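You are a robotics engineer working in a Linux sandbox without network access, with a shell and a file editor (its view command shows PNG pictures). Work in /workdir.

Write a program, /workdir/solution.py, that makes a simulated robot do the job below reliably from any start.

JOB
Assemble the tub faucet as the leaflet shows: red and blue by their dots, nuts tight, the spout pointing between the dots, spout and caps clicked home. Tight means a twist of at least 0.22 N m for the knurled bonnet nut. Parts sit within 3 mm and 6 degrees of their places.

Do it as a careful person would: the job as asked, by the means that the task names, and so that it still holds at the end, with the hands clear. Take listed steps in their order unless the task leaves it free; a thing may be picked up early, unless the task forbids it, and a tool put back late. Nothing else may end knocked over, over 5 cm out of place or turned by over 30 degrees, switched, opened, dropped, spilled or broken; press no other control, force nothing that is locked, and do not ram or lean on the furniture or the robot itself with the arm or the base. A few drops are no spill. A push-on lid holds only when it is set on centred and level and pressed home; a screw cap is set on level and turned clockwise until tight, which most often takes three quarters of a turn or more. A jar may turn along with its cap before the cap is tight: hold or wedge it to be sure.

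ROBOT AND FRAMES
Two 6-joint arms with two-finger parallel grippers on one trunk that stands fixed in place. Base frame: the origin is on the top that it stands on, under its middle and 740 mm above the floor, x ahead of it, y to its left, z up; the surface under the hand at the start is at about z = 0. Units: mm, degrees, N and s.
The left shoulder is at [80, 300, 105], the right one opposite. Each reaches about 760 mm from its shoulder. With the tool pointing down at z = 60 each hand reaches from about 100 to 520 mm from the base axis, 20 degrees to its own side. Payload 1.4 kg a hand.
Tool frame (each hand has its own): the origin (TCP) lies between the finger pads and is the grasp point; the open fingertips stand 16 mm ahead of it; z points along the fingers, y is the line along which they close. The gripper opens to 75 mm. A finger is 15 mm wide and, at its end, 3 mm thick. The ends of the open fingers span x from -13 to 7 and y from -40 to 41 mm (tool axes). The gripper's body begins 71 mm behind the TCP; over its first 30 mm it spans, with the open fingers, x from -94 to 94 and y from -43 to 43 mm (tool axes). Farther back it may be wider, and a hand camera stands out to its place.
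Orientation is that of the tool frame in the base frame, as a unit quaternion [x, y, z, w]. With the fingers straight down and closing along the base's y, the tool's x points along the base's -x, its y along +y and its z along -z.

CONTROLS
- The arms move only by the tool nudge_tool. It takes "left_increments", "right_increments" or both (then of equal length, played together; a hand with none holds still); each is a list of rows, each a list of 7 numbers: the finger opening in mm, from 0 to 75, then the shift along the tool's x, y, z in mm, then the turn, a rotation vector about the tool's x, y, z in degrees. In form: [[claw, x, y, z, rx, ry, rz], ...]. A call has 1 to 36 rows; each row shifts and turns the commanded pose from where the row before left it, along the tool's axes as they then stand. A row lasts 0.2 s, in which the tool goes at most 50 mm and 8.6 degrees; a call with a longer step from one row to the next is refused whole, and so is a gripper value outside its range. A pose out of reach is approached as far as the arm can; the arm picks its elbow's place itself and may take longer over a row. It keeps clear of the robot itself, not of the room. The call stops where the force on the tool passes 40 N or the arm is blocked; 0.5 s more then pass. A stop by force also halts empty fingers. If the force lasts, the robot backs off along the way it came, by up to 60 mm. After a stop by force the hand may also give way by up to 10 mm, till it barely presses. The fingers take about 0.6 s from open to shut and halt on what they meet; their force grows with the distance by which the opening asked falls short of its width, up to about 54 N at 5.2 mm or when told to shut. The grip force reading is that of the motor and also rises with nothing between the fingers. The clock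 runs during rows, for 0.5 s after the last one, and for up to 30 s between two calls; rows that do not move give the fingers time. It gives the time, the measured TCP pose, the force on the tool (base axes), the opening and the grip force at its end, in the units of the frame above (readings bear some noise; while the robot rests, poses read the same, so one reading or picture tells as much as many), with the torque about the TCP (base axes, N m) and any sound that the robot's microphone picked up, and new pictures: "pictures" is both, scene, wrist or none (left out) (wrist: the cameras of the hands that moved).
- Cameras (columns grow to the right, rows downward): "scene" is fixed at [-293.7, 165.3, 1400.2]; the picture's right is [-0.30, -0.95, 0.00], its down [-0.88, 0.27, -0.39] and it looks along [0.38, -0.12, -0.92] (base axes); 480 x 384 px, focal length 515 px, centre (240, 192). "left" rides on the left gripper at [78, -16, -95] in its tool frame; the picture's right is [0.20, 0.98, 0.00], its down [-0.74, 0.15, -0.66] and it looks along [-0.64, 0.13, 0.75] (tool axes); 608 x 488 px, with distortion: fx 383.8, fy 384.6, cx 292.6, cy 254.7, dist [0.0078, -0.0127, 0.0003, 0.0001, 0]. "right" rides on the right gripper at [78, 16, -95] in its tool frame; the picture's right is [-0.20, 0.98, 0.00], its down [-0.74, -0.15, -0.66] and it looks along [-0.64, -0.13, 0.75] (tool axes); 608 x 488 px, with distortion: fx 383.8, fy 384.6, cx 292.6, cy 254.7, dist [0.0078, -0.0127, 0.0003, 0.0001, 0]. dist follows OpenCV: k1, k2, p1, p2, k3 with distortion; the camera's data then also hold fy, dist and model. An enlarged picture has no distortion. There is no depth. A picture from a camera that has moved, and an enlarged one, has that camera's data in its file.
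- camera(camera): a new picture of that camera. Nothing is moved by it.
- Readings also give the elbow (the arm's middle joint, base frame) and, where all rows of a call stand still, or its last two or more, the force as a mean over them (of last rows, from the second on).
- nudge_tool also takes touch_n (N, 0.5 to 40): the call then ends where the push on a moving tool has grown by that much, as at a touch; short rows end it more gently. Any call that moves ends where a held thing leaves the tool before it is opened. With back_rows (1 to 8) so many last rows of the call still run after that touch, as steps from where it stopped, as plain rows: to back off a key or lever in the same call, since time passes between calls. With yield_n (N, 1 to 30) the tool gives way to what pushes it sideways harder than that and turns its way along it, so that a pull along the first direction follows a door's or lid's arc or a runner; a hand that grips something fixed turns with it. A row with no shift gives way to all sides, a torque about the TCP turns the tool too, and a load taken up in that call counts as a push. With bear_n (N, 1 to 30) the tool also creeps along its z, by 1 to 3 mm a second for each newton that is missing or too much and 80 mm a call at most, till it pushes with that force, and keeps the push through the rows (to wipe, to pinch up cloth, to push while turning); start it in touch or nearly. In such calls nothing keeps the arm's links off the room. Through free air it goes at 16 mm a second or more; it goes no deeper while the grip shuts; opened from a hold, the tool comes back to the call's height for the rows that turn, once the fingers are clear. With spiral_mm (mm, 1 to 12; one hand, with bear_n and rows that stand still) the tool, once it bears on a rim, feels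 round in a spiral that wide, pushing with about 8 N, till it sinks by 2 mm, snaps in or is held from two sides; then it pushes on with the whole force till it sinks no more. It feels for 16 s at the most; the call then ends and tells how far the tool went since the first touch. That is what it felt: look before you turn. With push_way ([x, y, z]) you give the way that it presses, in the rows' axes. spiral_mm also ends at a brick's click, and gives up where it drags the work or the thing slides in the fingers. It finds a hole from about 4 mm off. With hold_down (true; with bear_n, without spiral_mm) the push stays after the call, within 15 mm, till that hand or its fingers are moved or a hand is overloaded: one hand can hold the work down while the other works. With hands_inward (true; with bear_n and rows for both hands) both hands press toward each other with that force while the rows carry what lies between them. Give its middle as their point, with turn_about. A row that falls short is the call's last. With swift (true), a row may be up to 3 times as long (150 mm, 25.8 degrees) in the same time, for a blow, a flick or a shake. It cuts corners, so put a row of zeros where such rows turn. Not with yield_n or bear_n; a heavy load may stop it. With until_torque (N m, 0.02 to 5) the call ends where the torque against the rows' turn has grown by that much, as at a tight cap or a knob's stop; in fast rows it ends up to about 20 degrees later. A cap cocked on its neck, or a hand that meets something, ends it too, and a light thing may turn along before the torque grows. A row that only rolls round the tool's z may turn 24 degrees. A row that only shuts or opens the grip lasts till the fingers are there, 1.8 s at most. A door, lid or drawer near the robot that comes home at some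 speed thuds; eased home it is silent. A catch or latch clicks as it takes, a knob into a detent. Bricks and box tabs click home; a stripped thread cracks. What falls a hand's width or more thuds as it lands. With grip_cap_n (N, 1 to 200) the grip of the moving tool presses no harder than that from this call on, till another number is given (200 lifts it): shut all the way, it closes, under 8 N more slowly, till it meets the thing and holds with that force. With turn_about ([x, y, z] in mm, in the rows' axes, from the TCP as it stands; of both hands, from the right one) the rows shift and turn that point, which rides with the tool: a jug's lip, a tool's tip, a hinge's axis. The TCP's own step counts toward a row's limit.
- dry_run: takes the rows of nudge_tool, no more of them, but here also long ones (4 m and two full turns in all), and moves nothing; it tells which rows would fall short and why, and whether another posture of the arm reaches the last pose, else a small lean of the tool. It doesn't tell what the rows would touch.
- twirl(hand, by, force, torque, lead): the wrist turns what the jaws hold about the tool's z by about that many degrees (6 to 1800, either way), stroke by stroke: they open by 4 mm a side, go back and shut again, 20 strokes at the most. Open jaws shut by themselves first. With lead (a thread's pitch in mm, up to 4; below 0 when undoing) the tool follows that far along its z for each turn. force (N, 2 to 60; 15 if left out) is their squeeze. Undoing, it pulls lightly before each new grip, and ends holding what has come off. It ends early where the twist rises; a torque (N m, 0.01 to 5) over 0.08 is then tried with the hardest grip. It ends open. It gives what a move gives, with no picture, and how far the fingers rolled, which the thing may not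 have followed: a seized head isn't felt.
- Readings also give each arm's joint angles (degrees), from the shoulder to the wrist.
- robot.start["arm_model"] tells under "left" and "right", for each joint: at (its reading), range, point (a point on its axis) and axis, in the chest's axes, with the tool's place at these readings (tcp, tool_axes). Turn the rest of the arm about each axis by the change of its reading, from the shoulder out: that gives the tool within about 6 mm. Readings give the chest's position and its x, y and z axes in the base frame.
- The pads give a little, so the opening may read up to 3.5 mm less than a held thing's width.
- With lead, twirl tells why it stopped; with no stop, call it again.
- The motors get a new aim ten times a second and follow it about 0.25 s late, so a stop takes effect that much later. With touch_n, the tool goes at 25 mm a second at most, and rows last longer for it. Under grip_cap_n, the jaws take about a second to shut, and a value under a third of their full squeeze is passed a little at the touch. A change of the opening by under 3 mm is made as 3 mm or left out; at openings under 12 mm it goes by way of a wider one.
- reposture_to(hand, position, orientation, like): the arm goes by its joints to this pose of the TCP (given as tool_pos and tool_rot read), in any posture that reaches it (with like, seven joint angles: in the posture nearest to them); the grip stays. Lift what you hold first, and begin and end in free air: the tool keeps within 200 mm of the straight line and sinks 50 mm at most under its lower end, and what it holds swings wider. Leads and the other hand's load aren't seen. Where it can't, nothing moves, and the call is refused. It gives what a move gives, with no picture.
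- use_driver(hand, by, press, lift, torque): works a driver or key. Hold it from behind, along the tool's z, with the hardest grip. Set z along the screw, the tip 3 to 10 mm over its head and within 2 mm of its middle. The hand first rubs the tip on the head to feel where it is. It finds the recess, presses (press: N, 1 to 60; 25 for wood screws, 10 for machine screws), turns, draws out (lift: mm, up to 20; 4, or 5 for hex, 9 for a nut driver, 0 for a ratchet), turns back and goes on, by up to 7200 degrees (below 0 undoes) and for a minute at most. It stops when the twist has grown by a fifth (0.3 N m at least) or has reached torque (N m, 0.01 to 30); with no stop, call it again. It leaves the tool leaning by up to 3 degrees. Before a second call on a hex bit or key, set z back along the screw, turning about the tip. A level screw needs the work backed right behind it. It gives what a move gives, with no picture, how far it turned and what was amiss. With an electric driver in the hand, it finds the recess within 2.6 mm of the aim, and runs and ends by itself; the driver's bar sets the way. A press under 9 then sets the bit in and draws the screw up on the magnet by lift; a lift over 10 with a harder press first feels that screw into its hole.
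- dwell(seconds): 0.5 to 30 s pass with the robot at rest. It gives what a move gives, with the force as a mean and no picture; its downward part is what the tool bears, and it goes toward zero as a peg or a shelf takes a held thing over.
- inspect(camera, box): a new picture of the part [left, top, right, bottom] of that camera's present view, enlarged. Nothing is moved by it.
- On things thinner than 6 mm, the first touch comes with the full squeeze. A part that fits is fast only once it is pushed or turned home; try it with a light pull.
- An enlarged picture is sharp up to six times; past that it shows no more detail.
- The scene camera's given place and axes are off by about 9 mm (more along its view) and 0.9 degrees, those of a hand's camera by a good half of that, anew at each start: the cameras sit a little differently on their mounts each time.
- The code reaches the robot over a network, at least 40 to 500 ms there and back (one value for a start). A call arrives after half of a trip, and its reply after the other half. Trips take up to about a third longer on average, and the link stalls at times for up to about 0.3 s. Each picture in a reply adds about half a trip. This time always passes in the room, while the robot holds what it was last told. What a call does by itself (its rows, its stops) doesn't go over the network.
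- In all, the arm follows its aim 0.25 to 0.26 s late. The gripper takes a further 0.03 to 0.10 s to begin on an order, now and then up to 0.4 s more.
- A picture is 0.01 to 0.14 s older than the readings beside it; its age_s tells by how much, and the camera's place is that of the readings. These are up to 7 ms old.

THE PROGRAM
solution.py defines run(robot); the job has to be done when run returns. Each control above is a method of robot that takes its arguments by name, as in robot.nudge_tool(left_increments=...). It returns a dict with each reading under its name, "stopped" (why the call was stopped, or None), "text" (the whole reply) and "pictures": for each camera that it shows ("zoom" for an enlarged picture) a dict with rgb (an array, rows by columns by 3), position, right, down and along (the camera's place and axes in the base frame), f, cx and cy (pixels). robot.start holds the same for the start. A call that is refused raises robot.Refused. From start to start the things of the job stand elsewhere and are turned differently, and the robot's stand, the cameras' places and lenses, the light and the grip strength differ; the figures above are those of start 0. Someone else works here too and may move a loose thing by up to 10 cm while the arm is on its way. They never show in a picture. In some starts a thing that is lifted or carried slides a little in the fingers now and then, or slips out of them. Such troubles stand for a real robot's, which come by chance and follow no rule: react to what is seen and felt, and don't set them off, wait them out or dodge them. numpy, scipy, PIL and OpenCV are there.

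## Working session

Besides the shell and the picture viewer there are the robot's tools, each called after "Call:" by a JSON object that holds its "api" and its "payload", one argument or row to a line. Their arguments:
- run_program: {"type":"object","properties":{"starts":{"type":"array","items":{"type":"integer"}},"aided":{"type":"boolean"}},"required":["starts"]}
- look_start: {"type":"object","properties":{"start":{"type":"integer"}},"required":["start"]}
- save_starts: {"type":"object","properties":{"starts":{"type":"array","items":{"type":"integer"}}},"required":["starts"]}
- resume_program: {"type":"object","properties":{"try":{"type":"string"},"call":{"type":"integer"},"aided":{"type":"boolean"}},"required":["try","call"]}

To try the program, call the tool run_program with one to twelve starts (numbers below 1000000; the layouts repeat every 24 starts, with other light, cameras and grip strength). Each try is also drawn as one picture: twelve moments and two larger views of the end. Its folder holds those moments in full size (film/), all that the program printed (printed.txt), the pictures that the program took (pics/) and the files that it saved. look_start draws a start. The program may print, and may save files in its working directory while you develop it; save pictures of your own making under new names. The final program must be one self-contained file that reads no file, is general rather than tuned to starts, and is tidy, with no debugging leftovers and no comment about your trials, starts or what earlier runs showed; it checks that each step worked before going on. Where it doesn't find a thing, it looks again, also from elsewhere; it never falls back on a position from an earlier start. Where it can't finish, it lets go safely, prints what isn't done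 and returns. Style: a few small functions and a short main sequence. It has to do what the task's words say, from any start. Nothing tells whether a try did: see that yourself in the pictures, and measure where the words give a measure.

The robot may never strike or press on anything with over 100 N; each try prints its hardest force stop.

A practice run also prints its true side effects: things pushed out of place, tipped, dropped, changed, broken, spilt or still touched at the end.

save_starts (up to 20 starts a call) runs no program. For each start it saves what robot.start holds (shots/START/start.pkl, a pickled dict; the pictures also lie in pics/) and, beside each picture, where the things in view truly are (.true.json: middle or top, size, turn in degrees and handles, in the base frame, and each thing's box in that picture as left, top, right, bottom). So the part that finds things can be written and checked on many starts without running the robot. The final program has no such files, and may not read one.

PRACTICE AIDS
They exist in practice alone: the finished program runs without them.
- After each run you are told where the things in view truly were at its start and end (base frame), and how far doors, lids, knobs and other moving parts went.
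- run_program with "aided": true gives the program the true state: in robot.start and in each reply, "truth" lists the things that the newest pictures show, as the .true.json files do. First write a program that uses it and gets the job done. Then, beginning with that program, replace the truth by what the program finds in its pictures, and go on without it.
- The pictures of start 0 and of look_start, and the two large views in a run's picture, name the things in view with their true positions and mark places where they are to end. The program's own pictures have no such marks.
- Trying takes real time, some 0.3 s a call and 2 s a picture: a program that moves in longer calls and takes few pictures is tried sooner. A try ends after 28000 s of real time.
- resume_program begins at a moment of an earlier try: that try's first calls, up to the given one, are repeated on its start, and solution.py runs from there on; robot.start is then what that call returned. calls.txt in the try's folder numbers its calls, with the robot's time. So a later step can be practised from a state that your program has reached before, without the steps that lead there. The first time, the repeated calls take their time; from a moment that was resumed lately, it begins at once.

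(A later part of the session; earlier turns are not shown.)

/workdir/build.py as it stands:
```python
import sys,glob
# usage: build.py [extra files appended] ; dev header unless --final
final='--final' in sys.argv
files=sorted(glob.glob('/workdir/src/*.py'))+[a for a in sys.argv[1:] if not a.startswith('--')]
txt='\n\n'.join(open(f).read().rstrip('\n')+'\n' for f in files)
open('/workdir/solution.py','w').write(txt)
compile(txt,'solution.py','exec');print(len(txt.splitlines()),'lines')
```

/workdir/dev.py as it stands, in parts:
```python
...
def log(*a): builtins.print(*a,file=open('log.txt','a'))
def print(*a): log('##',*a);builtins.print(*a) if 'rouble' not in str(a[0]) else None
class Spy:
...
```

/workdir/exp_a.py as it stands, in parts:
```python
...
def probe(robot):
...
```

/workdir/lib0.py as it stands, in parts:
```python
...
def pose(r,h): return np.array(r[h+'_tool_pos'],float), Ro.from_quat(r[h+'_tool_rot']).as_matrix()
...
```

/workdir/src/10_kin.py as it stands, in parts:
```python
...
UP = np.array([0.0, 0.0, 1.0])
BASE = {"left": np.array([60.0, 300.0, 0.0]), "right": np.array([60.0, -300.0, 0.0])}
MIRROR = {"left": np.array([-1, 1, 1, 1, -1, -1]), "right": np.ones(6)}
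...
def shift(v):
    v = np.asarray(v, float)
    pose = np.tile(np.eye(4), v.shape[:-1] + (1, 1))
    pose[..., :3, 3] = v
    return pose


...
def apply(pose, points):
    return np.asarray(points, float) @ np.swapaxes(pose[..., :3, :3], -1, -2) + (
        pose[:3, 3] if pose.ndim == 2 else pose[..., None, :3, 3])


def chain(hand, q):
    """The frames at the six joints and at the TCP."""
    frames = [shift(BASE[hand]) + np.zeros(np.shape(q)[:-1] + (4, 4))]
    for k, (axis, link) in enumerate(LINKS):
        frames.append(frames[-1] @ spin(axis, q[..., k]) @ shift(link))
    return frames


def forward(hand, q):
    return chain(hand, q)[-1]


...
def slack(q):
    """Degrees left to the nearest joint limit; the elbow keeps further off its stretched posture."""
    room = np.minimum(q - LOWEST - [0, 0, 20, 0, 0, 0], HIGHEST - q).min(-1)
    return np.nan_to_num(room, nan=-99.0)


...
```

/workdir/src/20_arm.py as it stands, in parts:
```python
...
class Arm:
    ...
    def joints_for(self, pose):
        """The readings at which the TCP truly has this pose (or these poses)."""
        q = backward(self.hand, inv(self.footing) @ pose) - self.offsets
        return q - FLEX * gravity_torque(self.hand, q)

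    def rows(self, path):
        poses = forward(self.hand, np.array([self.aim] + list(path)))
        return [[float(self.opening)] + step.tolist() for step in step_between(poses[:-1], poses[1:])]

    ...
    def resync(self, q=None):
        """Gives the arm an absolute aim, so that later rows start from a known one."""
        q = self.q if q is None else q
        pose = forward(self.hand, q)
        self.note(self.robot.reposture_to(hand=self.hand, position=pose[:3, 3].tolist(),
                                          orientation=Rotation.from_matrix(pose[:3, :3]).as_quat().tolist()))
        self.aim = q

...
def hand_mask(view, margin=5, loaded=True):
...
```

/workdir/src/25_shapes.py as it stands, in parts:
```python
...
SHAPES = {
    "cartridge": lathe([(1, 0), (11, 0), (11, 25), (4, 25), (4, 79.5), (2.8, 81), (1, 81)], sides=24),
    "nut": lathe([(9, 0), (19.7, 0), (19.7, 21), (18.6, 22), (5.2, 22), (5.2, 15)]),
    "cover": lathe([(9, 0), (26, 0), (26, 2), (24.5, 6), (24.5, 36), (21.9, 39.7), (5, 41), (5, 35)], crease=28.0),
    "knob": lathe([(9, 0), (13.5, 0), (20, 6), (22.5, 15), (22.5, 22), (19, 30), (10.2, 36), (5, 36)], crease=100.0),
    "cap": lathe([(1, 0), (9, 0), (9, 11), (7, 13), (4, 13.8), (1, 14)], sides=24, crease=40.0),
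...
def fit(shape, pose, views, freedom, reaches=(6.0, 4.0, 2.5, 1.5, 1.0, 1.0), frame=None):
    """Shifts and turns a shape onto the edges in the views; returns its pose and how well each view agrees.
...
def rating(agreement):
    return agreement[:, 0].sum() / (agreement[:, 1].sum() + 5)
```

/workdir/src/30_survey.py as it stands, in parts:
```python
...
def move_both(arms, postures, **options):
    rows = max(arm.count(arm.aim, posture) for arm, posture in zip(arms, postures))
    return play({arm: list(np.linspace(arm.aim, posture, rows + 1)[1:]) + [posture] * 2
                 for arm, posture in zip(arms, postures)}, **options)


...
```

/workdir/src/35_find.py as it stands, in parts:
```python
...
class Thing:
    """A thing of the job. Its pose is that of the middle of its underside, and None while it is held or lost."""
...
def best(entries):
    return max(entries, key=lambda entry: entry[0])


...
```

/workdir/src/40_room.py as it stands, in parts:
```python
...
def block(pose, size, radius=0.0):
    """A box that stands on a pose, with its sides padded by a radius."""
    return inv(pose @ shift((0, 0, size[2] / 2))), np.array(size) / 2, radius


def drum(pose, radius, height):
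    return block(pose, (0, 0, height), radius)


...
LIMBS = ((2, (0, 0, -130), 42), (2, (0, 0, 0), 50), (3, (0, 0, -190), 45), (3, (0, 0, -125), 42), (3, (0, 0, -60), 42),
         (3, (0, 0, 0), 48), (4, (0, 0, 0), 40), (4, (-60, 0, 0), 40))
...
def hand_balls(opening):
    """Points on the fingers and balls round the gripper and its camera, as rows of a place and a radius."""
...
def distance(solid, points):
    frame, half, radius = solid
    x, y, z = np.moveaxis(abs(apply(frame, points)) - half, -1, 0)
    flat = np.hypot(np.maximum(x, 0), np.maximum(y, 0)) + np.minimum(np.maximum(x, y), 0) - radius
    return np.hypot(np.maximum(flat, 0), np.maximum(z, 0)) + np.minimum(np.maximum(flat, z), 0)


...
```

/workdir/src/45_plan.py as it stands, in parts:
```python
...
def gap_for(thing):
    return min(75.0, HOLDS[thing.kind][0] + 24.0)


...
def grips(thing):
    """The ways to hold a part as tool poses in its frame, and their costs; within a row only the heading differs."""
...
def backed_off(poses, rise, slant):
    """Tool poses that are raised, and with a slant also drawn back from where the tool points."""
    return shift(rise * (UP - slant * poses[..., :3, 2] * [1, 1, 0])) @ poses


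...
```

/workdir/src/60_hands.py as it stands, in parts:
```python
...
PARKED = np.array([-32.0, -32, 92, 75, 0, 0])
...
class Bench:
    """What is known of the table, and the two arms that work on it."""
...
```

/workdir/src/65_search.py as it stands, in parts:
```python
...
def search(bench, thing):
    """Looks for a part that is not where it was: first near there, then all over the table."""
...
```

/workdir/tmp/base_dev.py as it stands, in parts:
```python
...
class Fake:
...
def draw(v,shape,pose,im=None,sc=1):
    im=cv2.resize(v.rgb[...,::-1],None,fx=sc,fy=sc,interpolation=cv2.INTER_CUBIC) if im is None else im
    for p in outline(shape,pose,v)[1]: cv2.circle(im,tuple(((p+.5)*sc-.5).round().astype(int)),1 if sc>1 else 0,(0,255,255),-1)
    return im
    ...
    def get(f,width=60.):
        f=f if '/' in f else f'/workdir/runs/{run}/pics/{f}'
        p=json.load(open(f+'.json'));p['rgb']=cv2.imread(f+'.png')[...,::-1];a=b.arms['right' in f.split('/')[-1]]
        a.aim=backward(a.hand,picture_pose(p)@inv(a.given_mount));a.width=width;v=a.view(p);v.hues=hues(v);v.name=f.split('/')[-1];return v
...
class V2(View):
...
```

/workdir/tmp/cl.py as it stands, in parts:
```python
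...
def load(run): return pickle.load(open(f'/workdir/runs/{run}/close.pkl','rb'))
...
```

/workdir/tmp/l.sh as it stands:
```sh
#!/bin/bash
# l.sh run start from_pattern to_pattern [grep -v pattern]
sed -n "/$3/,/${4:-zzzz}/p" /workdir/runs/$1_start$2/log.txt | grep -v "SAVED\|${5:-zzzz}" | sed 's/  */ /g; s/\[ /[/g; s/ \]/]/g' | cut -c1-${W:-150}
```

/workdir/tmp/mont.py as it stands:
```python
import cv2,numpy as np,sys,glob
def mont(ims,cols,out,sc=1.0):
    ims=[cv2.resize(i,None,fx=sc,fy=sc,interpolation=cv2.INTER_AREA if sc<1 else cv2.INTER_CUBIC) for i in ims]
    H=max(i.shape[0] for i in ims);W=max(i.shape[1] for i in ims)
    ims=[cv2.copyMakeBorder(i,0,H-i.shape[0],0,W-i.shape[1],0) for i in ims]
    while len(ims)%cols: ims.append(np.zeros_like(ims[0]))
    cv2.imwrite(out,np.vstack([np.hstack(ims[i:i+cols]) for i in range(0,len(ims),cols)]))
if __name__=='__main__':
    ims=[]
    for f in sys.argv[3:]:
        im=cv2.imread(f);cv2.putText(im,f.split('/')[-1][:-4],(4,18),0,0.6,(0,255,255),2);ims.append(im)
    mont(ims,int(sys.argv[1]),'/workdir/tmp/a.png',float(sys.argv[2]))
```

```bash
cd /workdir && cat > tmp/pushes.py <<'E'
import re,sys,glob
# compact view of pushes: pushes.py run kindpattern [starts]
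run,pat=sys.argv[1:3]
for f in sorted(glob.glob(f'/workdir/runs/{run}_start*/log.txt')):
    s=f.split('start')[1].split('/')[0]
    if sys.argv[3:] and s not in sys.argv[3:]: continue
    on=False;line='';n=0
    for l in open(f):
        if l.startswith('STEP'):
            on=bool(re.search('put_on.*'+pat,l));line=s+' '+l[12:].strip()[:9]+' ';n=0
        if not on: continue
        if l.startswith(' plan'): line+='L'+l.split('lean')[1].split()[0][:-2]+' '
        if 'inhand' in l: hold=l.split('tcp in part')[1].split()[0]
        if 'sight' in l: line+=f'h{hold} '
        m=re.search(r'bear (\d+) \[(.*?)\] miss \[(.*?)\] F \[(.*?)\]',l)
        if m:
            z=float(m[2].split()[2]);F=sum(float(x)**2 for x in m[4].split(','))**.5;line+=f'{z:.0f}/{F:.0f} '
        if 'enter False' in l: line+='X '
        if 'heard' in l: line+='*'+l.split('heard: ')[1][:4]+' '
        if l.startswith('##') or l.startswith('  left'):
            n+=1
            if n<3: print(line,'FAIL' if l[0]=='#' else 'OK '+(re.findall(r', \[(.*?)\]',l) or [''])[0])
            line='    '
E
python3 tmp/pushes.py 022 knob; python3 tmp/pushes.py 022 cartridge | grep -v "^  "
```

```text
0 red_knob L-20 h20.8 123/6 122/8 120/9 118/8 116/9 116/7 108/8 102/8 92/8 86/8 84/16 84/14 83/21 83/19 82/24 80/25 79/26 80/27  OK 87.0, 123.0
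0 blue_knob L24 h24.6 125/8 124/5 124/6 121/9 121/11 107/9 101/13 90/12 85/14 84/16 83/22 82/24 83/21 82/26 78/24  FAIL
    h24.5 125/8 125/8 121/9 119/12 118/9 102/8 90/10 86/14 86/15 84/19 85/19 81/23 83/21 77/26  FAIL
11 red_knob L16  FAIL
    L16 h24.4 126/8 126/9 122/9 123/11 114/12 113/14 111/15 111/16 99/16 89/15 85/17 84/20 85/18 81/25 82/23 78/28  FAIL
13 red_knob L16 h22.7 125/6 124/8 121/9 118/9 114/8 111/8 109/9 107/10 107/10 104/16 102/14 101/13 100/14 94/14 87/13 86/19 86/23 85/25  OK 87.0, 123.0
13 blue_knob L16 h22.5 126/6 126/6 125/8 123/9 121/9 119/8 117/10 116/6 112/8 109/7 108/10 105/10 102/9 100/10 98/10 94/8 93/9 88/9 88/15 87/21 84/25 86/23 84/27 84/27  OK 87.0, 123.0
7 red_knob L8 h28.1 125/7 125/8 123/9 122/9 120/9 119/10 115/9 112/12 110/13 110/16 109/17 100/14 87/11 86/23 84/24 85/23 83/26 84/28  OK 87.0, 123.0
7 blue_knob L16 h23.9 128/7 128/8 125/10 123/11 122/13 121/12 115/11 111/12 106/13 100/12 95/13 89/11 87/16 87/17 86/22 84/25 85/25  OK 87.0, 124.0
9 red_knob L32 h23.5 126/8 124/6 125/8 119/10 118/10 111/9 109/12 104/10 106/12 84/9 84/16 80/22 80/19 72/24  FAIL
    h23.4 131/7 X 133/9 X 103/7 89/9  FAIL
0 red_cartr L32 h53.1 56/5 52/5 49/9 49/11 49/15 46/19 47/20 45/19 43/20 44/21 42/28 41/31  FAIL
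0 blue_cart L-10 h54.1 50/6 49/7 47/10 47/11 46/18 44/21 44/22 41/27  FAIL
11 red_cartr L24 h61.6 50/3 50/7 49/11 48/18 47/21 48/19 42/23 45/22 40/27  FAIL
11 blue_cart L24 h51.0 59/6 58/7 52/7 51/13 51/16 50/19 47/21 46/22 48/24 46/31 46/33  OK 50.0, 131.0
13 red_cartr L8 h53.0 57/5 54/5 50/6 50/10 50/14 50/19 48/23 49/22 49/21 47/29 47/30  OK 50.0, 131.0
13 blue_cart L42 h50.1 59/5 56/6 54/8 52/6 50/8 50/9 49/15 45/19 45/19 44/22 41/31  FAIL
2 red_cartr L8  FAIL
20 red_cartr L16 h52.1 56/7 56/5 47/9 48/11 46/15 47/16 45/21 46/19 42/24 44/22 37/28  FAIL
3 red_cartr L0 h54.0 59/6 57/4 53/6 51/6 50/9 50/11 49/16 48/21 48/22 46/28 45/28 47/25  OK 50.0, 132.0
3 blue_cart L24 h53.6 59/5 56/4 53/6 52/5 50/11 49/6 48/7 48/16 46/16 47/18 45/20 46/18 38/23  FAIL
7 red_cartr L-10 h52.8 60/4 57/5 54/5 52/6 50/8 50/8 50/13 50/19 49/22 45/27 48/27  OK 50.0, 131.0
7 blue_cart L8 h52.9 56/4 53/5 51/5 50/8 50/13 49/18 48/21 47/27 46/26  OK 50.0, 131.0
9 red_cartr L8 h54.3 51/5 51/6 49/10 50/16 49/17 49/20 48/23 46/25 46/27  OK 50.0, 131.0
9 blue_cart L0 h51.7 57/7 53/5 51/9 51/14 51/16 51/21 50/25 50/27  OK 50.0, 131.0
```

```bash
cd /workdir && W=330 tmp/l.sh 022 2 "STEP put_on_red_cart" "zzz" | cut -c1-330 | awk 'NR<9 || /dry_run/ && n++<2'; echo; W=250 tmp/l.sh 022 9 "STEP put_on_blue_cover" "STEP put_on_red_knob" "inhand" | head -24
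```

```text
STEP put_on_red_cartridge
 [150] looked at [130 -500 0] ['r292', 'r291']
 [155] looked at [380 -500 0] ['r291', 'r290']
 [159] looked at [630 -500 0] ['r289', 'r288']
 [164] looked at [130 -250 0] ['l289', 'l286']
 [170] looked at [380 -250 0] ['r292', 'r295']
 [174] looked at [630 -250 0] ['r290', 'r294']
 [179] looked at [130 0 0] ['l292', 'l291']
 ! 230 dry_run ["left hand would fall short: row 20, 21 (row 20: the arm would meet the robot's body; short by 8.0 mm and 0.0 degrees; no clear posture reaches the last pose from here)"]
 ! 231 dry_run ["left hand would fall short: row 20, 21 (row 20: the arm would meet the robot's body; short by 9.0 mm and 0.0 degrees; no clear posture reaches the last pose from here)"]

STEP put_on_blue_cover
 plan blue cover left lean 24.0 at [130.3 -206. 0.4] relay None
 [507] settle 0.30 moved [-0.9 0.3 -0.3] 0.0 err [-1.6 -0.7 -0.4] yaw 0.0 62.0
 ! 508 nudge_tool ["left hand out of reach, approached as far as the arm can: row 8 (row 8: the arm would meet the robot's body; short by 4.0 mm and 0.0 degrees)"]
## trouble: a move fell short (out of reach)
 plan blue cover left lean 24.0 at [129.4 -205.7 0.1] relay None
 [519] settle 0.32 moved [0.8 -0.2 -0.] 0.0 err [-0.9 -0.9 -0.4] yaw 0.0 62.0
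 ! 521 nudge_tool ["left hand out of reach, approached as far as the arm can: row 3 (row 3: the arm would meet the robot's body; short by 3.0 mm and 1.0 degrees)"]
## trouble: a move fell short (out of reach)
 ! 530 dry_run ["left hand would fall short: row 18, 19, 20, 21 (row 18: the arm would meet the robot's body; short by 5.0 mm and 0.0 degrees; no clear posture reaches the last pose from here)"]
 ! 531 dry_run ["left hand would fall short: row 20, 21 (row 20: the arm would meet the robot's body; short by 4.0 mm and 0.0 degrees; no clear posture reaches the last pose from here; it does with the tool turned by [6.0, 24.0, -17.0] degrees about 
 plan blue cover left lean 32.0 at [130.1 -205.9 0.1] relay None
 [534] settle 0.34 moved [-0.1 -1.1 0.6] 0.0 err [-0.9 -2. 0.2] yaw 0.0 62.0
 ! 535 nudge_tool ["left hand out of reach, approached as far as the arm can: row 10 (row 10: the arm would meet the robot's body; short by 5.0 mm and 1.0 degrees)"]
## trouble: a move fell short (out of reach)
 ! 544 dry_run ["left hand would fall short: row 18, 19, 20, 21 (row 18: the arm would meet the robot's body; short by 5.0 mm and 0.0 degrees; no clear posture reaches the last pose from here)"]
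 plan blue cover left lean 32.0 at [130.1 -207. 0.7] relay None
 [547] settle 0.31 moved [0.3 1.5 -0.5] 0.0 err [-0.7 -0.5 -0.3] yaw 0.0 62.0
 ! 550 nudge_tool ["left hand out of reach, approached as far as the arm can: row 3 (row 3: the arm would meet the robot's body; short by 3.0 mm and 0.0 degrees)"]
## trouble: a move fell short (out of reach)
 ! 559 dry_run ["left hand would fall short: row 18, 19, 20, 21 (row 18: the arm would meet the robot's body; short by 5.0 mm and 0.0 degrees; no clear posture reaches the last pose from here)"]
 ! 560 dry_run ["left hand would fall short: row 20, 21 (row 20: the arm would meet the robot's body; short by 4.0 mm and 0.0 degrees; no clear posture reaches the last pose from here; it does with the tool turned by [3.0, 12.0, -8.0] degrees about t
 plan blue cover left lean 32.0 at [130.3 -205.5 0.2] relay None
 [563] settle 0.35 moved [-0. -0.3 -0.4] 0.0 err [-0.7 -0.8 -0.7] yaw 0.0 62.0
```

```bash
cd /workdir && W=230 tmp/l.sh 022 2 "STEP find" "zzz" "looked at" | awk '!/dry_run/ || n++<1' | head -14; grep -c dry_run runs/022_start2/log.txt; python3 tmp/mont.py 2 1.3 shots/2/pics/000_scene.png $(ls runs/022_start2/film/*.png | tail -1); ls runs/022_start2/film | tail -4
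```

```text
STEP find_things
 found car .12/26 car NONE nut .38/2 nut .38/3 cov .14/0 cov NONE kno .27/2 kno .14/1 cap .43/3 cap .40/2 fla .44/3 spo .27/4 but .14/2 hol .30/4 pla .28/1 
 found car .14/3 car .23/2 nut .43/2 nut .38/2 cov NONE cov .20/2 kno .15/1 kno .20/2 cap .33/3 cap .22/2 fla .36/3 spo .28/2 but .15/3 hol .24/2 pla .28/2 
STEP put_on_red_cartridge
 found car .50/2 
 plan red cartridge left lean 8.0 at [90.9 420.3 0.4] relay None
 [220] settle 0.52 moved [1.4 -2.2 -0.6] 0.0 err [3.3 -0.8 -0.7] yaw 0.0 2.0
 ! 221 nudge_tool ["left hand out of reach, approached as far as the arm can: row 7 (row 7: the arm would meet the robot's body; short by 5.0 mm and 0.0 degrees)"]
## trouble: a move fell short (out of reach)
 ! 230 dry_run ["left hand would fall short: row 20, 21 (row 20: the arm would meet the robot's body; short by 8.0 mm and 0.0 degrees; no clear posture reaches the last pose from here)"]
## trouble: no hand gets hold of the red cartridge
## trouble: no hand gets hold of the red cartridge
## trouble: no hand gets hold of the red cartridge
## trouble: no hand gets hold of the red cartridge
200
08_384s.png
09_477s.png
10_593s.png
11_733s.png
```

View /workdir/tmp/a.png

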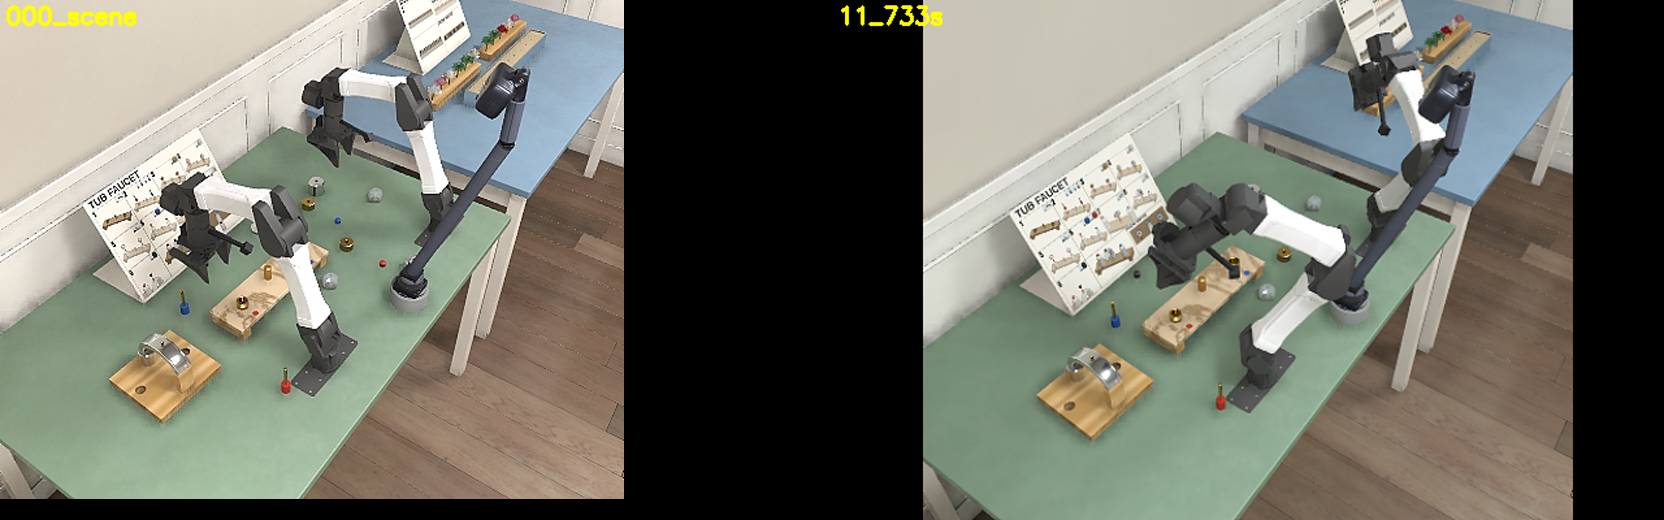

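```bash
cd /workdir && cat > tmp/sc.py <<'E'
exec(open('/workdir/tmp/base_dev.py').read())
import re
D=pickle.load(open('/workdir/runs/015_start0/probe.pkl','rb'));free=[];hit=[]
for h,path,op,txt in D:
    m=re.search(r'row (\d+): the arm would meet.*?short by ([\d.]+) mm',txt)
    if 'every row' in txt: free+=[(h,q,op) for q in path[20:]]
    elif m and int(m[1])>6: k=int(m[1])-1;free+=[(h,q,op) for q in path[max(4,k-6):k]];hit.append((h,path[k],op,float(m[2])))
def feats(S):
    out=[]
    for h,q,op,*_ in S:
        F=chain(h,q);B=hand_balls(op);P=apply(F[6],B[:,:3]);L=np.array([apply(F[l],p) for l,p,_ in LIMBS]);R=np.array([r for *_,r in LIMBS])
        bodies=[drum(np.eye(4),50,900),drum(shift(BASE[h]),45,150),block(shift(BASE[h]),(74,204,10)),drum(F[2]@shift((0,0,-264)),42,264)]
        row=[]
        for b in bodies:
            d=distance(b,P)-B[:,3];e=distance(b,L)-R;row+=[d[:25].min(),d[25:-5].min(),d[-5:-3].min(),d[-3:-1].min(),d[-1],e[:2].min(),e[2:5].min(),e[5:].min()]
        out.append(row)
    return np.array(out)
A,H=feats(free),feats(hit);m=A.min(0);print(len(A),len(H))
print('palm finger housing stick camera | upper fore wrist');print(m.reshape(4,8).round())
ex=H<m;print('explained',ex.any(1).mean());print(ex.sum(0).reshape(4,8));print('only',(ex&(ex.sum(1)==1)[:,None]).sum(0).reshape(4,8))
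for t in (3,6,10,15): print(t,(H<m+t).any(1).mean(),(A<m+t).any(1).mean())
print('median at hit where lowest');j=(H-m).argmin(1)
for k in np.unique(j): print(k//8,k%8,(j==k).sum(),np.percentile(H[j==k,k],[10,50,90,100]).round())
print('J3 of hits',np.percentile([x[1][2] for x in hit],[5,25,50,75]),'free max',np.percentile([x[1][2] for x in free],[95,99,100]))
E
python3 tmp/sc.py
```

```text
15301 379
palm finger housing stick camera | upper fore wrist
[[-54. -50. -76. -62. -76.  -1. -89. -97.]
 [  3.  -3.  32.  -1. -23.  13.  78.  25.]
 [ 45.  13.  77.  78.  29. 120. 217. 124.]
 [  9.  -3.  23.   7. -37. -84. -11.  25.]]
explained 0.09762532981530343
[[ 0  0  2  0  0  1  0  0]
 [ 2 16  2  0  3  3  2  1]
 [ 2  3  3  0  0  0  2  2]
 [ 2 17  2  0  3  0  2  2]]
only [[0 0 2 0 0 1 0 0]
 [0 3 1 0 2 0 0 0]
 [0 3 1 0 0 0 0 0]
 [0 4 0 0 2 0 0 0]]
3 1.0 1.0
6 1.0 1.0
10 1.0 1.0
15 1.0 1.0
median at hit where lowest
0 2 2 [-79. -78. -78. -78.]
0 5 1 [-5. -5. -5. -5.]
1 0 1 [-3. -3. -3. -3.]
1 1 12 [-7. -5. -4. -3.]
1 2 1 [32. 32. 32. 32.]
1 4 3 [-30. -28. -25. -24.]
2 1 3 [ 3.  5.  9. 11.]
2 2 1 [66. 66. 66. 66.]
2 7 1 [112. 112. 112. 112.]
3 1 8 [-9. -6. -4. -4.]
3 4 3 [-41. -37. -37. -37.]
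3 5 342 [-84. -84. -84. -84.]
3 7 1 [13. 13. 13. 13.]
J3 of hits [ 75.92  94.31 134.76 139.81] free max [136.56 143.45 157.61]
```

```bash
cd /workdir && cat >> tmp/sc.py <<'E'
print('----')
def pts(S):
    Q=np.array([x[1] for x in S]);F=chain('left',Q);B=np.array([BASE[x[0]] for x in S]);F=[shift(B-BASE['left'])@f for f in F]
    P={f'h{x},{z}':apply(F[6],[(x,0,z)])[:,0] for x in(-90,-44,-20,0,40,80) for z in (16,0,-20,-40,-70,-100,-130,-166)}
    P.update({f'f{z}':apply(F[3],[(0,0,z)])[:,0] for z in(0,-80,-160)})
    def seg(p,a,b): t=np.clip(((p-a)*(b-a)).sum(1)/((b-a)**2).sum(1),0,1)[:,None];return norm(p-a-t*(b-a),axis=1)
    O=B*0;bod={'base':(B,B+[0,0,70]),'base2':(B,B+[0,0,105]),'upper':(F[1][:,:3,3],F[2][:,:3,3]),'trunk':(O,O+[0,0,100]),'trunk2':(O,O+[0,0,200]),'pole':(O+[0,0,100],O+[-200,0,700])}
    return {(k,n):seg(p,*ab) for k,p in P.items() for n,ab in bod.items()}
a,h=pts(free),pts(hit);left=np.ones(len(hit),bool)
for _ in range(7):
    sc={k:((h[k]<np.sort(a[k])[3])&left).sum() for k in a};k=max(sc,key=sc.get);t=np.sort(a[k])[3];print(k,round(t),sc[k],np.percentile(h[k][(h[k]<t)&left],[10,50,90]).round());left&=~(h[k]<t)
print(left.sum())
E
python3 tmp/sc.py | sed -n '/----/,$p'
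```

```text
----
('h-44,-70', 'upper') 111 48 [102. 107. 110.]
('h-20,-20', 'base2') 105 13 [ 96. 102. 104.]
('h-44,-100', 'pole') 70 12 [67. 69. 70.]
('h-90,-100', 'upper') 110 7 [ 98. 104. 109.]
('h40,-100', 'pole') 34 6 [25. 31. 33.]
('h80,-70', 'pole') 16 6 [10. 14. 16.]
('h-44,-20', 'upper') 97 5 [94. 95. 97.]
282
```

```bash
cd /workdir && cat >> tmp/sc.py <<'E'
print('====')
left=np.ones(len(hit),bool);fr=np.zeros(len(free),bool)
for _ in range(5):
    def score(k):
        T=np.percentile(h[k][left],np.arange(2,100,2));s=[((h[k]<t)&left).sum()-0.5*((a[k]<t)&~fr).sum() for t in T];return max(s),T[np.argmax(s)]
    k=max(a,key=lambda k:score(k)[0]);t=score(k)[1];print(k,round(t),((h[k]<t)&left).sum(),((a[k]<t)&~fr).sum());left&=~(h[k]<t);fr|=a[k]<t
print(left.sum())
for i in np.flatnonzero(left)[:12]: print(hit[i][0],hit[i][1].round(),hit[i][2:],forward(hit[i][0],hit[i][1])[:3,3].round())
E
python3 tmp/sc.py | sed -n '/====/,$p'
```

```text
====
('h-20,-40', 'base') 137 121 88
('h-90,-70', 'upper') 112 26 13
('h80,-70', 'base2') 66 24 21
('h-90,-70', 'pole') 22 13 8
('h40,-130', 'pole') 47 8 5
187
right [ 67. -31. 143.  66. -12.  66.] (45.0, 14.0) [  41. -158.   67.]
left [-96. -16. 107.  71.  10.  95.] (20.0, 10.0) [ 48.  26. 182.]
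left [ -81.   31.   86.   50.   24. -108.] (20.0, 4.0) [  27. -169.   69.]
left [ 90. -15. 139.  66.  13. -47.] (75.0, 12.0) [129. 416.  52.]
right [ 85.  13. 107.  61.   1. -24.] (75.0, 4.0) [103. -27.  52.]
left [115.  -8. 132.  71.  -2.   6.] (20.0, 7.0) [  2. 400.  60.]
left [-89.   6. 110.  66.  12.  96.] (75.0, 6.0) [70.  8. 70.]
right [ 97.  11.  71.  76.  -8. -90.] (75.0, 9.0) [ 30.  94. 227.]
right [ 95. -11. 102.  71.   1. -11.] (20.0, 8.0) [ 47. -49. 178.]
left [-83. -30. 144.  59. -11. -68.] (45.0, 14.0) [ 71. 152.  42.]
left [-90.  13.  92.  48.  -9. -23.] (45.0, 7.0) [  70. -103.  122.]
right [  2. -42. 141.  47.  -0.  -1.] (75.0, 6.0) [ 254. -293.  100.]
```

```bash
cd /workdir && cat > exp_c.py <<'E'
def run(robot):
    rb=Spy(robot);b=Bench(rb);move_both(b.arms,[a.q+[0,-15,0,-4,0,0] for a in b.arms])
    for a in b.arms: a.resync(a.aim)
    move_both(b.arms,[PARKED*MIRROR[a.hand] for a in b.arms]);out=[]
    for kind,p in (('cartridge',(89,419)),('cover',(40,-101)),('button',(58,95)),('cover',(131,-205))):
        th=Thing(kind,'red');th.pose=shift((*p,0));poses,costs=grips(th)
        for a in b.arms:
            a.opening=gap_for(th)
            for row in range(len(poses)):
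                for k in range(0,30,2):
                    P=th.pose@poses[row,k];q=a.joints_for(np.array([backed_off(P,40,1),P]))
                    if slack(q[1])<0.5 or slack(q[0])<-3: continue
                    ends=[a.aim,np.r_[q[0,0],-10,80,75,0,q[0,5]],*q];path=np.vstack([np.linspace(x,y,8)[1:] for x,y in zip(ends,ends[1:])])
                    try: txt=robot.dry_run(**{a.hand+'_increments':a.rows(path)})['text']
                    except robot.Refused as e: txt='REFUSED'
                    out.append((kind,p,a.hand,row,k,q[1],txt))
    pickle.dump(out,open('probe.pkl','wb'))
E
python3 build.py dev.py exp_c.py
```

```text
1757 lines
```

Call:
{"api": "run_program", "payload": {
  "starts": [2],
  "aided": true
}}

```text
start 2: the program ran to its end; ended at 46 s after 792 calls; force stops 0; side effects: none; picture: runs/023_start2/film.png
truly, at the start (base frame, mm): faucet deck plate middle [306.0, 187.0, 43.0], turned -92.0 degrees; valve cartridge middle [89.0, 419.0, 41.0], turned 2.0 degrees; valve cover middle [457.0, -238.0, 21.0], turned 16.0 degrees; crystal knob middle [195.0, 77.0, 18.0], turned -143.0 degrees; valve cartridge middle [445.0, 373.0, 41.0], turned -169.0 degrees; valve cover middle [40.0, -101.0, 21.0], turned -109.0 degrees; crystal knob middle [288.0, -311.0, 18.0], turned 107.0 degrees; spout flange middle [489.0, 5.0, 6.0], turned 157.0 degrees; knurled bonnet nut middle [241.0, -74.0, 11.0], turned -120.0 degrees; knurled bonnet nut middle [433.0, -160.0, 11.0], turned -101.0 degrees; arched spout middle [340.0, 551.0, 80.0], turned -93.0 degrees; leaflet middle [648.0, 206.0, 133.0], turned -89.0 degrees; spout holder middle [340.0, 551.0, 44.0], turned -93.0 degrees
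truly, at the end (base frame, mm): faucet deck plate middle [306.0, 187.0, 43.0], turned -92.0 degrees; valve cartridge middle [89.0, 419.0, 41.0], turned 2.0 degrees; valve cover middle [457.0, -238.0, 21.0], turned 16.0 degrees; crystal knob middle [195.0, 77.0, 18.0], turned -143.0 degrees; valve cartridge middle [445.0, 373.0, 41.0], turned -169.0 degrees; crystal knob middle [288.0, -311.0, 18.0], turned 107.0 degrees; knurled bonnet nut middle [241.0, -74.0, 11.0], turned -120.0 degrees; arched spout middle [340.0, 551.0, 80.0], turned -93.0 degrees; spout holder middle [340.0, 551.0, 44.0], turned -93.0 degrees
```

```bash
cd /workdir && cat > tmp/sc2.py <<'E'
exec(open('/workdir/tmp/base_dev.py').read())
import re
D=pickle.load(open('/workdir/runs/023_start2/probe.pkl','rb'));G={}
for kind,p,h,row,k,q,txt in D:
    m=re.search(r'short by ([\d.]+)',txt);G.setdefault((kind,p,h),{}).setdefault(row,{})[k]=('.' if 'every' in txt else 'x',q)
for key,R in G.items():
    print(key);poses,_=grips(Thing(key[0],'red'));line=''
    for row,K in R.items():
        g=poses[row,0];line+=f"{np.degrees(np.arctan2(-g[2,0],-g[2,2])):.0f}"+(f'@{g[2,3]:.0f}' if key[0]=='cartridge' else '')+':'+''.join(K.get(k,' ')[0] for k in range(0,30,2)).replace(' ','_')+' '
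    print('  ',line)
ok=[(row,k,q.round()) for row,K in G['cartridge',(89,419),'left'].items() for k,(c,q) in K.items() if c=='.'];print(ok[:8])
E
python3 tmp/sc2.py
```

```text
('cartridge', (89, 419), 'left')
   42@44:_xxxxx_________ -45@41:xx___xxx____xxx -58@39:x______x___xxxx 0@54:xxxx.xxxx____xx 8@54:xxxxxxxxx____xx 16@54:xxxxxxxx______x 24@54:xxxxxxxx______x 32@54:xxxxxxx________ 42@53:__xxx__________ -10@54:xx..xxxxxx__xxx -20@53:xx..xxxxxx__xxx -32@51:xx..xxxxx___xxx -45@50:xx____xx____xxx -58@48:_______x___xxxx 42@67:___xx__________ -45@64:x______x_____xx -58@62:____________xxx 42@82:___x___________ -45@79:_____________xx -58@77:_____________x_ 
('cartridge', (89, 419), 'right')
   68@41:___xx__________ 76@39:___xxx_________ 84@38:__xxxx_________ 68@50:___xx__________ 76@48:___xxx_________ 84@47:__xxxx_________ 68@64:___xx__________ 76@62:___xxx_________ 84@61:__xxxx_________ 68@79:___xx__________ 76@77:___xxx_________ 84@76:__xxxx_________ 
('cover', (40, -101), 'left')
   0:..____xxxxxxxxx 8:x._____x....xxx 16:x______.....xxx 24:x______....xxxx 32:x______....xxxx 42:x_______..xxxxx 52:________..xxxxx 60:________.xxxxxx 68:________xxxxxxx 76:_________xxxxxx 84:_________xx_xx_ -10:..____xxxx___x. -20:..____xxx_____x -32:..____xx_______ -45:..____xx_______ -58:_.____xx_______ 
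('cover', (40, -101), 'right')
   0:..xxxxxxxx____x 8:x.xxxxxxxx____x 16:xxxxx...x______ 24:xxxxx....______ 32:xxxxxx..x______ 42:_xxxxx.._______ 52:__xxxx.________ 60:__xx_xx________ -10:..xxxxxxxx____. -20:..xxxxxxxx____. -32:..xxxxxxxxx__x. -45:.._____xx____x. -58:._______x____x. 
('button', (58, 95), 'left')
   0:..____xxxxxxx.. 8:xx_____xxxxxx.. 16:xx_____.x...x.x 24:x______....x.xx 32:x_______...xxxx 42:________..xxxxx 52:_________..xxxx 60:_________.x__x_ -10:..____xxxxxxxx. -20:..x___xxxxxxxx. -32:..x__xxxxxxxxx. -45:..x___xxxx____. -58:..x____xx______ 
('button', (58, 95), 'right')
   0:.....x.xx_____. 8:.xxx....x_____. 16:xxxx....x_____. 24:xxxx.....______ 32:xxxx.....______ 42:xxxxxx.._______ 52:_xxxxx.._______ 60:_xxxxx.._______ 68:_xxxxx.________ 76:_xxxxx.________ 84:__x___.________ -10:..x__xxxxx____. -20:.._____xxx____. -32:.______xxx____. -45:._______xx____. -58:________xx____. 
('cover', (131, -205), 'left')
   16:__________xxxx_ 24:_________.xxxxx 32:_________.xxxxx 42:_________..xxxx 52:_________..xxxx 60:_________..xxxx 68:_________..xxxx 76:_________..xxxx 84:_________..xxxx -10:_._____x_______ -20:_._____x_______ -32:_._____x_______ -45:_._____x_______ -58:_._____x_______ 
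('cover', (131, -205), 'right')
   0:..xxxxxx____xxx 8:x.xxxxxx____xxx 16:x.xxxxx______xx 24:xxxxxxx_______x 32:xxxxxx________x 42:xxxxx__________ -10:..xxxxxxx__xxxx -20:....xxxxxx_xxx. -32:....xxxxx__xxx. -45:..xxxxxx__xxxx. -58:_____xxx__xxxx. 
[(8, 8, array([ 81., -22., 138.,  64.,  -1., -15.])), (19, 4, array([ 65., -12., 134.,  67.,  -4.,  17.])), (19, 6, array([ 75., -10., 133.,  67.,  -1.,   2.])), (20, 4, array([ 63.,  -1., 129.,  71.,  -6.,  14.])), (20, 6, array([ 74.,   0., 128.,  72.,  -1.,   2.])), (21, 4, array([ 62.,  11., 124.,  76.,  -8.,  11.])), (21, 6, array([ 74.,  12., 122.,  77.,  -2.,   1.]))]
```

```bash
cd /workdir && cat >> tmp/sc2.py <<'E'
print('====')
S=[(h,q,'every' not in txt) for kind,p,h,row,k,q,txt in D]
D1=pickle.load(open('/workdir/runs/015_start0/probe.pkl','rb'))
S+=[(h,path[-1],'every' not in txt) for h,path,op,txt in D1 if 'every' in txt or re.search(r'row \d+: the arm would meet',txt) and re.search(r'35 \(|35;|35\b',txt)]
y=np.array([s[2] for s in S]);Q=np.array([s[1] for s in S]);B=np.array([BASE[s[0]] for s in S]);F=[shift(B-BASE['left'])@f for f in chain('left',Q)];print(len(y),y.sum())
def seg(p,a,b): t=np.clip(((p-a[:,None])*(b-a)[:,None]).sum(-1)/((b-a)**2).sum(1)[:,None],0,1)[...,None];return norm(p-a[:,None]-t*(b-a)[:,None],axis=-1).min(1)
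O=B*0;B2=B*[1,-1,1];f={}
P={(x,w,z):apply(F[6],[(x,w,z),(x,-w,z)]) for x in(-90,-65,-44,-20,0,40,80) for w in(0,25,50) for z in (16,0,-20,-40,-70,-100,-130,-166)}
P.update({('f',z):apply(F[3],[(0,0,z)]) for z in(0,-60,-120,-180)});P['w']=apply(F[4],[(0,0,0)])
for k,p in P.items():
    for z in(40,70,105): f[k,'base',z]=np.minimum(seg(p,B,B+[0,0,z]),seg(p,B2,B2+[0,0,z]))
    f[k,'upper']=seg(p,F[1][:,:3,3],F[2][:,:3,3])
    for z in (60,120,200,400): f[k,'trunk',z]=seg(p,O,O+[0,0,z])
on=np.zeros(len(y),bool)
for _ in range(6):
    def score(k):
        o=np.argsort(f[k][~on]);c=np.cumsum(np.where(y[~on][o],1,-2));return c.max(),f[k][~on][o][c.argmax()]
    k=max(f,key=lambda k:score(k)[0]);t=score(k)[1];new=(f[k]<=t)&~on;on|=new;print(k,round(t),(new&y).sum(),(new&~y).sum())
print('missed',(y&~on).sum())
E
python3 tmp/sc2.py | sed -n '/====/,$p'
```

```text
====
1728 596
((-44, 0, -100), 'base', 40) 175 245 17
((-20, 0, -70), 'trunk', 60) 115 187 12
((0, 0, -166), 'trunk', 60) 159 22 3
((40, 0, -166), 'upper') 97 22 3
(('f', -180), 'trunk', 200) 152 10 1
((-20, 50, -20), 'trunk', 60) 57 9 1
missed 101
```

```bash
cd /workdir && for s in 0 11 13 7; do echo "== $s: $(grep -h 'sight' runs/022_start$s/log.txt | sed 's/.*moved \(\[[^]]*\]\).*/\1/; s/  */ /g; s/\[ /[/; s/ \]/]/' | tr '\n' ' ')"; grep -h "screw [0-9]" runs/022_start$s/log.txt | awk '{printf "%s@%s:%s ",$3,$4,$6}'; echo; done; W=170 tmp/l.sh 022 9 "STEP put_on_red_knob" "zzz" "bear" | sed -n '7,15p'
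```

```text
== 0: [0. -0.1] [-0.5 -0.2] [-0.1 -0.3] [0. 0.] [-0.2 -0.6] [0.1 -0.4] [0.2 -0.4] [0.4 -0.4] [-0.6 -0.4] [0.1 0.6] [-0.6 -0.3] [0.8 -0.2] [0. 0.] [-6.7 0.9] [0. 0.] [-0.7 5.9] [0.1 5.7] 
65@1120.0:0.49 5@1135.0:0.33 95@1260.0:0.7 5@1275.0:0.99 
== 11: [0.5 0.4] [0.5 0.6] [-0.4 0.9] [-0.7 -0.3] [-0.4 0.8] [-0.3 -0.5] [0. 0.] [-0.2 -0.3] [0. 0.] [0. 0.] [0. 0.] [0. 0.] 
95@1095.0:0.83 5@1110.0:0.97 95@1095.0:0.47 5@1110.0:0.56 
== 13: [-0.8 -0.3] [-0.6 1.2] [-0.7 0.6] [-0.8 0.8] [-0.4 0.9] [-0.7 0.8] [-0.4 0.9] [-0.4 -0.9] [0. 1.7] [-1.5 0.5] [-0.8 0.4] [-0.8 -0.7] [-0.1 0.6] [-1.2 -0.7] [-0.1 1.1] [-1.1 0.4] [0. 0.] [-0.8 0.5] 
95@1095.0:0.78 5@1110.0:0.65 95@1095.0:0.6 5@1110.0:0.59 
== 7: [0.4 0.4] [0.2 -0.6] [0.6 -0.2] [-0.6 -0.3] [-1.1 -0.] [0.3 -0.2] [-0.7 0.7] [0.6 -0.3] [-0.6 -0.1] [0.2 0.1] [-0.2 -0.2] [0.4 0.1] [0. 1.1] 
95@1095.0:0.53 5@1110.0:0.85 95@1095.0:0.67 5@1110.0:0.61 
 sight [396.6 104.2 87.6] moved [-1. 0.8] aside [0.1 -3.5] rated [0.66, 0.2, 0.63, 0.53, 0.17]
 [605] enter True [395.9 104.3 128.] miss [-0.7 0. -3.6] F [-0.9, -1.4, 0.4] -0.07 w 42.9
## trouble: the red knob does not go home
 [625] inhand 0.50 [396.8 100.3 108.8] tilt 6.4 tcp in part 23.2 w 42.9 err [-0.2 -1.7 2.8] true tilt 2
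 [626] inhand 0.50 [396.8 100.1 108.8] tilt 6.1 tcp in part 23.2 w 42.9 err [-0.2 -1.9 2.8] true tilt 2
 [630] inhand 0.48 [393.2 84.1 110.8] tilt 7.9 tcp in part 23.4 w 42.9 err [-0.8 -0.9 3.8] true tilt 2
 sight [397.7 103.4 87.6] moved [0. 0.] aside [-5.8 -21.4] rated [0.0, 0.01, 0.03, 0.04, 0.04]
 [640] enter False [396.6 103.6 130.7] miss [-1.1 0.2 -0.8] F [-3.4, -2.9, 5.8] -0.06 w 42.9
 [642] inhand 0.59 [396.4 101.1 165.8] tilt 1.5 tcp in part 23.5 w 42.9 err [-0.6 -0.9 0.8] true tilt 6
```

```bash
cd /workdir && python3 tmp/pushes.py 022 "\(cap\|spout\|button\|flange\)" >/dev/null; python3 tmp/pushes.py 022 "(cap|spout|button|flange)"; grep -h "enter" runs/022_start*/log.txt | sed 's/.*enter \([TF]\).*miss \[\(.*\)\] F.*/\1 \2/' | awk '{printf "%s%.0f ",$1,$4}'; echo; for s in 7 13; do W=170 tmp/l.sh 022 $s "STEP put_on_spout" "zzz" "bear" | grep -v "STEP\|##"; done | head -24
```

```text
13 red_cap L16 h19.0 122/4 122/6 122/11 122/16 *snap 120/18  OK 123.0, 137.0
13 blue_cap L16 h19.8 122/6 122/7 122/12 *snap 121/15  OK 123.0, 137.0
13 flange L16 h17.9 46/5 46/9  OK 46.0, 57.0
13 spout L24 h68.5 84/4 X 57/2 57/5 57/11 *snap 55/20  OK 57.0, 178.0
13 button L24 h20.6 168/5 168/8 166/9 *snap 166/13  OK 169.0, 186.0
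7 red_cap L8 h18.5 124/5 124/6 124/11 *snap 122/14  OK 123.0, 137.0
7 blue_cap L16 h24.6 123/6 123/7 123/10 *snap 121/14  OK 123.0, 137.0
7 flange L42 h17.3 45/6  OK 46.0, 57.0
7 spout L16 h66.1 59/3 59/6 58/10 58/14 *snap 55/18  OK 57.0, 178.0
7 button L24 h18.6 170/4 170/9 170/13 167/15 *snap 167/18  OK 169.0, 186.0
T-4 T-3 T-6 T-4 T-5 T-4 T-7 T-11 T-6 T-8 T-3 T-3 T-3 T-14 T-3 F-0 F-0 F-0 F-0 F-0 T-4 F-0 F0 F-0 F-0 F0 T-10 T-5 T-10 T-3 T-6 T-10 T-10 T-9 T-4 T-4 T-11 T-7 T-9 T-5 T-6 T-3 T-4 T-3 T-6 T-4 T-7 T-8 T-7 T-5 T-4 T-4 T-5 T-7 T-6 F-2 T-3 T-6 T-5 T-5 T-3 T-4 T-6 T-7 T-3 T-7 T-4 T-6 T-4 T-6 T-6 T-7 T-5 T-6 T-5 T-6 T-11 T-4 T-3 T-6 T-6 T-5 T-6 T-7 T-7 T-4 T-7 T-5 T-8 T-8 T-4 F-1 F1 T-29 F1 F1 T-28 F0 F-1 T-5 F1 F0 F0 F1 F0 F-1 T-5 F1 F0 F0 F0 F0 T-5 
 plan spout left lean 16.0 at [464.7 518.1 20.1] relay None
 [699] settle 0.36 moved [0.1 1.8 -0.4] 3.1 err [-1.4 -0.1 -0.3] yaw -96.0 -99.0
 [709] inhand 0.56 [407.9 526.1 114.6] tilt 0.2 tcp in part 66.4 w 35.4 err [-1.1 0.1 -1.4] true tilt 0
 [710] inhand 0.56 [408.2 526.2 114.6] tilt 0.5 tcp in part 66.2 w 35.4 err [-0.8 0.2 -1.4] true tilt 0
 [712] inhand 0.58 [253.9 241.3 155.5] tilt 0.5 tcp in part 66.1 w 35.4 err [-0.1 0.3 -0.5] true tilt 1
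 sight [316.3 210.6 57.4] moved [0.4 0.1] aside [-4.9 32.2] rated [0.29, 0.29, 0.14, 0.13, 0.11]
 [720] enter True [316. 210.8 79.8] miss [-0.2 0.1 -6.5] F [0.0, 0.5, -2.4] -0.02 w 35.4
 ! 727 nudge_tool ['heard: snap']
 left spout [258.4 209.3 117.4] -88.8 truth ([259.0, 210.0, 118.0], [57.0, 178.0], 0, -89.0)
 plan button left lean 24.0 at [142.1 94.5 0.] relay None
 [735] settle 0.26 moved [-0.5 0.4 -0.2] 0.0 err [-1.3 -0.2 -0.7] yaw 0.0 -1.0
 [741] inhand 0.55 [163.9 101.3 61.5] tilt 1.3 tcp in part 17.5 w 15.9 err [-0.1 1.3 1.5] true tilt 1
 [742] inhand 0.59 [164.7 101.8 62.2] tilt 1.9 tcp in part 16.8 w 15.9 err [0.7 1.8 2.2] true tilt 1
 [745] inhand 0.69 [249.9 208.6 201.5] tilt 1.4 tcp in part 18.6 w 15.9 err [-0.1 0.6 0.5] true tilt 2
 sight [246.2 210.1 169.4] moved [0. 1.1] aside [3.9 -0.4] rated [0.43, 0.12, 0.13, 0.24, 0.11]
 [752] enter True [245.8 209.8 170.5] miss [-0.4 -0.4 -7.4] F [2.1, -2.5, 2.9] 0.05 w 15.9
 ! 756 nudge_tool ['heard: snap']
 left button [246.2 209. 177.9] -88.8 truth ([246.0, 210.0, 178.0], [169.0, 186.0], 0, 114.0)
 plan spout left lean 24.0 at [431.4 630. 20.] relay None
 [817] settle 0.18 moved [-1. 0.1 -0.1] -0.4 err [1. 0.5 -0.2] yaw -90.4 -90.0
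 [827] inhand 0.36 [369.7 632.6 112.9] tilt 0.7 tcp in part 68.2 w 36.5 err [-4.3 2.6 0.9] true tilt 1
 [828] inhand 0.39 [369. 632.6 112.8] tilt 0.8 tcp in part 68.5 w 36.5 err [-5. 2.6 0.8] true tilt 1
 [830] inhand 0.40 [256.8 244.9 155.5] tilt 1.0 tcp in part 68.5 w 36.5 err [-2.2 -1.1 -1.5] true tilt 1
 sight [298.8 284.2 56.9] moved [0. 0.] aside [-3.1 1.4] rated [0.0, 0.0, 0.0, 0.0, 0.0]
```

```bash
cd /workdir && cat > tmp/ck.py <<'E'
exec(open('/workdir/tmp/base_dev.py').read())
def measure(th,goal,v):
    found=[]
    for z in (0,4,8,13,20):
        p,a=fit(th.shape,shift(z*UP)@goal,[v],(0.7,0.7,3,0,0,2*(th.kind=='spout')),(3,2,1.5,1))
        found.append((rating(a),p))
    return best(found)
R={}
for f in sorted(glob.glob(f'/workdir/runs/{sys.argv[1]}_start*/views/*left_*.pkl')):
    v=V2(f)
    if v.part[2,3]<30: continue
    th=Thing(v.kind,'red');r,p=measure(th,v.part,v);r2,p2=measure(th,shift(-6*UP)@v.part,v)
    R.setdefault(v.kind,[]).append(f'{r:.2f}/{p[2,3]-v.part[2,3]:.1f}/{p2[2,3]-v.part[2,3]+6:.0f}'.replace('0.','.',1))
for k in R: print(k,' '.join(R[k]))
E
python3 tmp/ck.py 022
```

```text
cartridge .54/-0.2/7 .56/0.1/6 .52/2.6/8 .47/1.2/7 .56/-0.9/5 .54/-1.1/5 .47/-1.5/4 .49/-1.3/5 .55/-0.3/6 .52/-0.5/5 .55/-0.8/5
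nut .54/-0.7/5 .39/-0.4/5 .48/-0.7/5 .32/-1.4/4 .50/-1.6/4 .50/-1.0/5 .54/0.0/6 .45/-0.0/6 .48/1.0/7 .51/0.6/6
cover .35/2.9/10 .45/-0.4/6 .39/-0.7/5 .46/-0.4/6 .34/-1.6/4 .43/-1.1/5 .35/-0.5/6 .41/-0.3/6 .42/-1.2/5 .44/1.4/7
knob .33/1.1/7 .36/-0.8/5 .31/-0.3/5 .40/-0.7/5 .36/0.8/7
cap .78/-1.8/4 .74/-0.8/5 .74/-1.0/5 .72/0.2/6
flange .25/-1.3/4 .37/0.4/6
spout .21/-0.0/5 .43/0.1/6
button .64/-1.5/4 .59/-0.8/5
```

```bash
cd /workdir && python3 - <<'E'
exec(open('/workdir/tmp/base_dev.py').read())
ims=[]
for f in ('022_start13/views/0830_hold_spout','022_start7/views/0712_hold_spout'):
    v=V2(f'/workdir/runs/{f}.pkl');im=draw(v,SHAPES['spout'],v.part);m=hand_mask(v,3);im[~m,2]=np.minimum(im[~m,2].astype(int)+50,255);ims.append(im)
cv2.imwrite('/workdir/tmp/a.png',np.hstack(ims))
E
```

```text
(no output)
```

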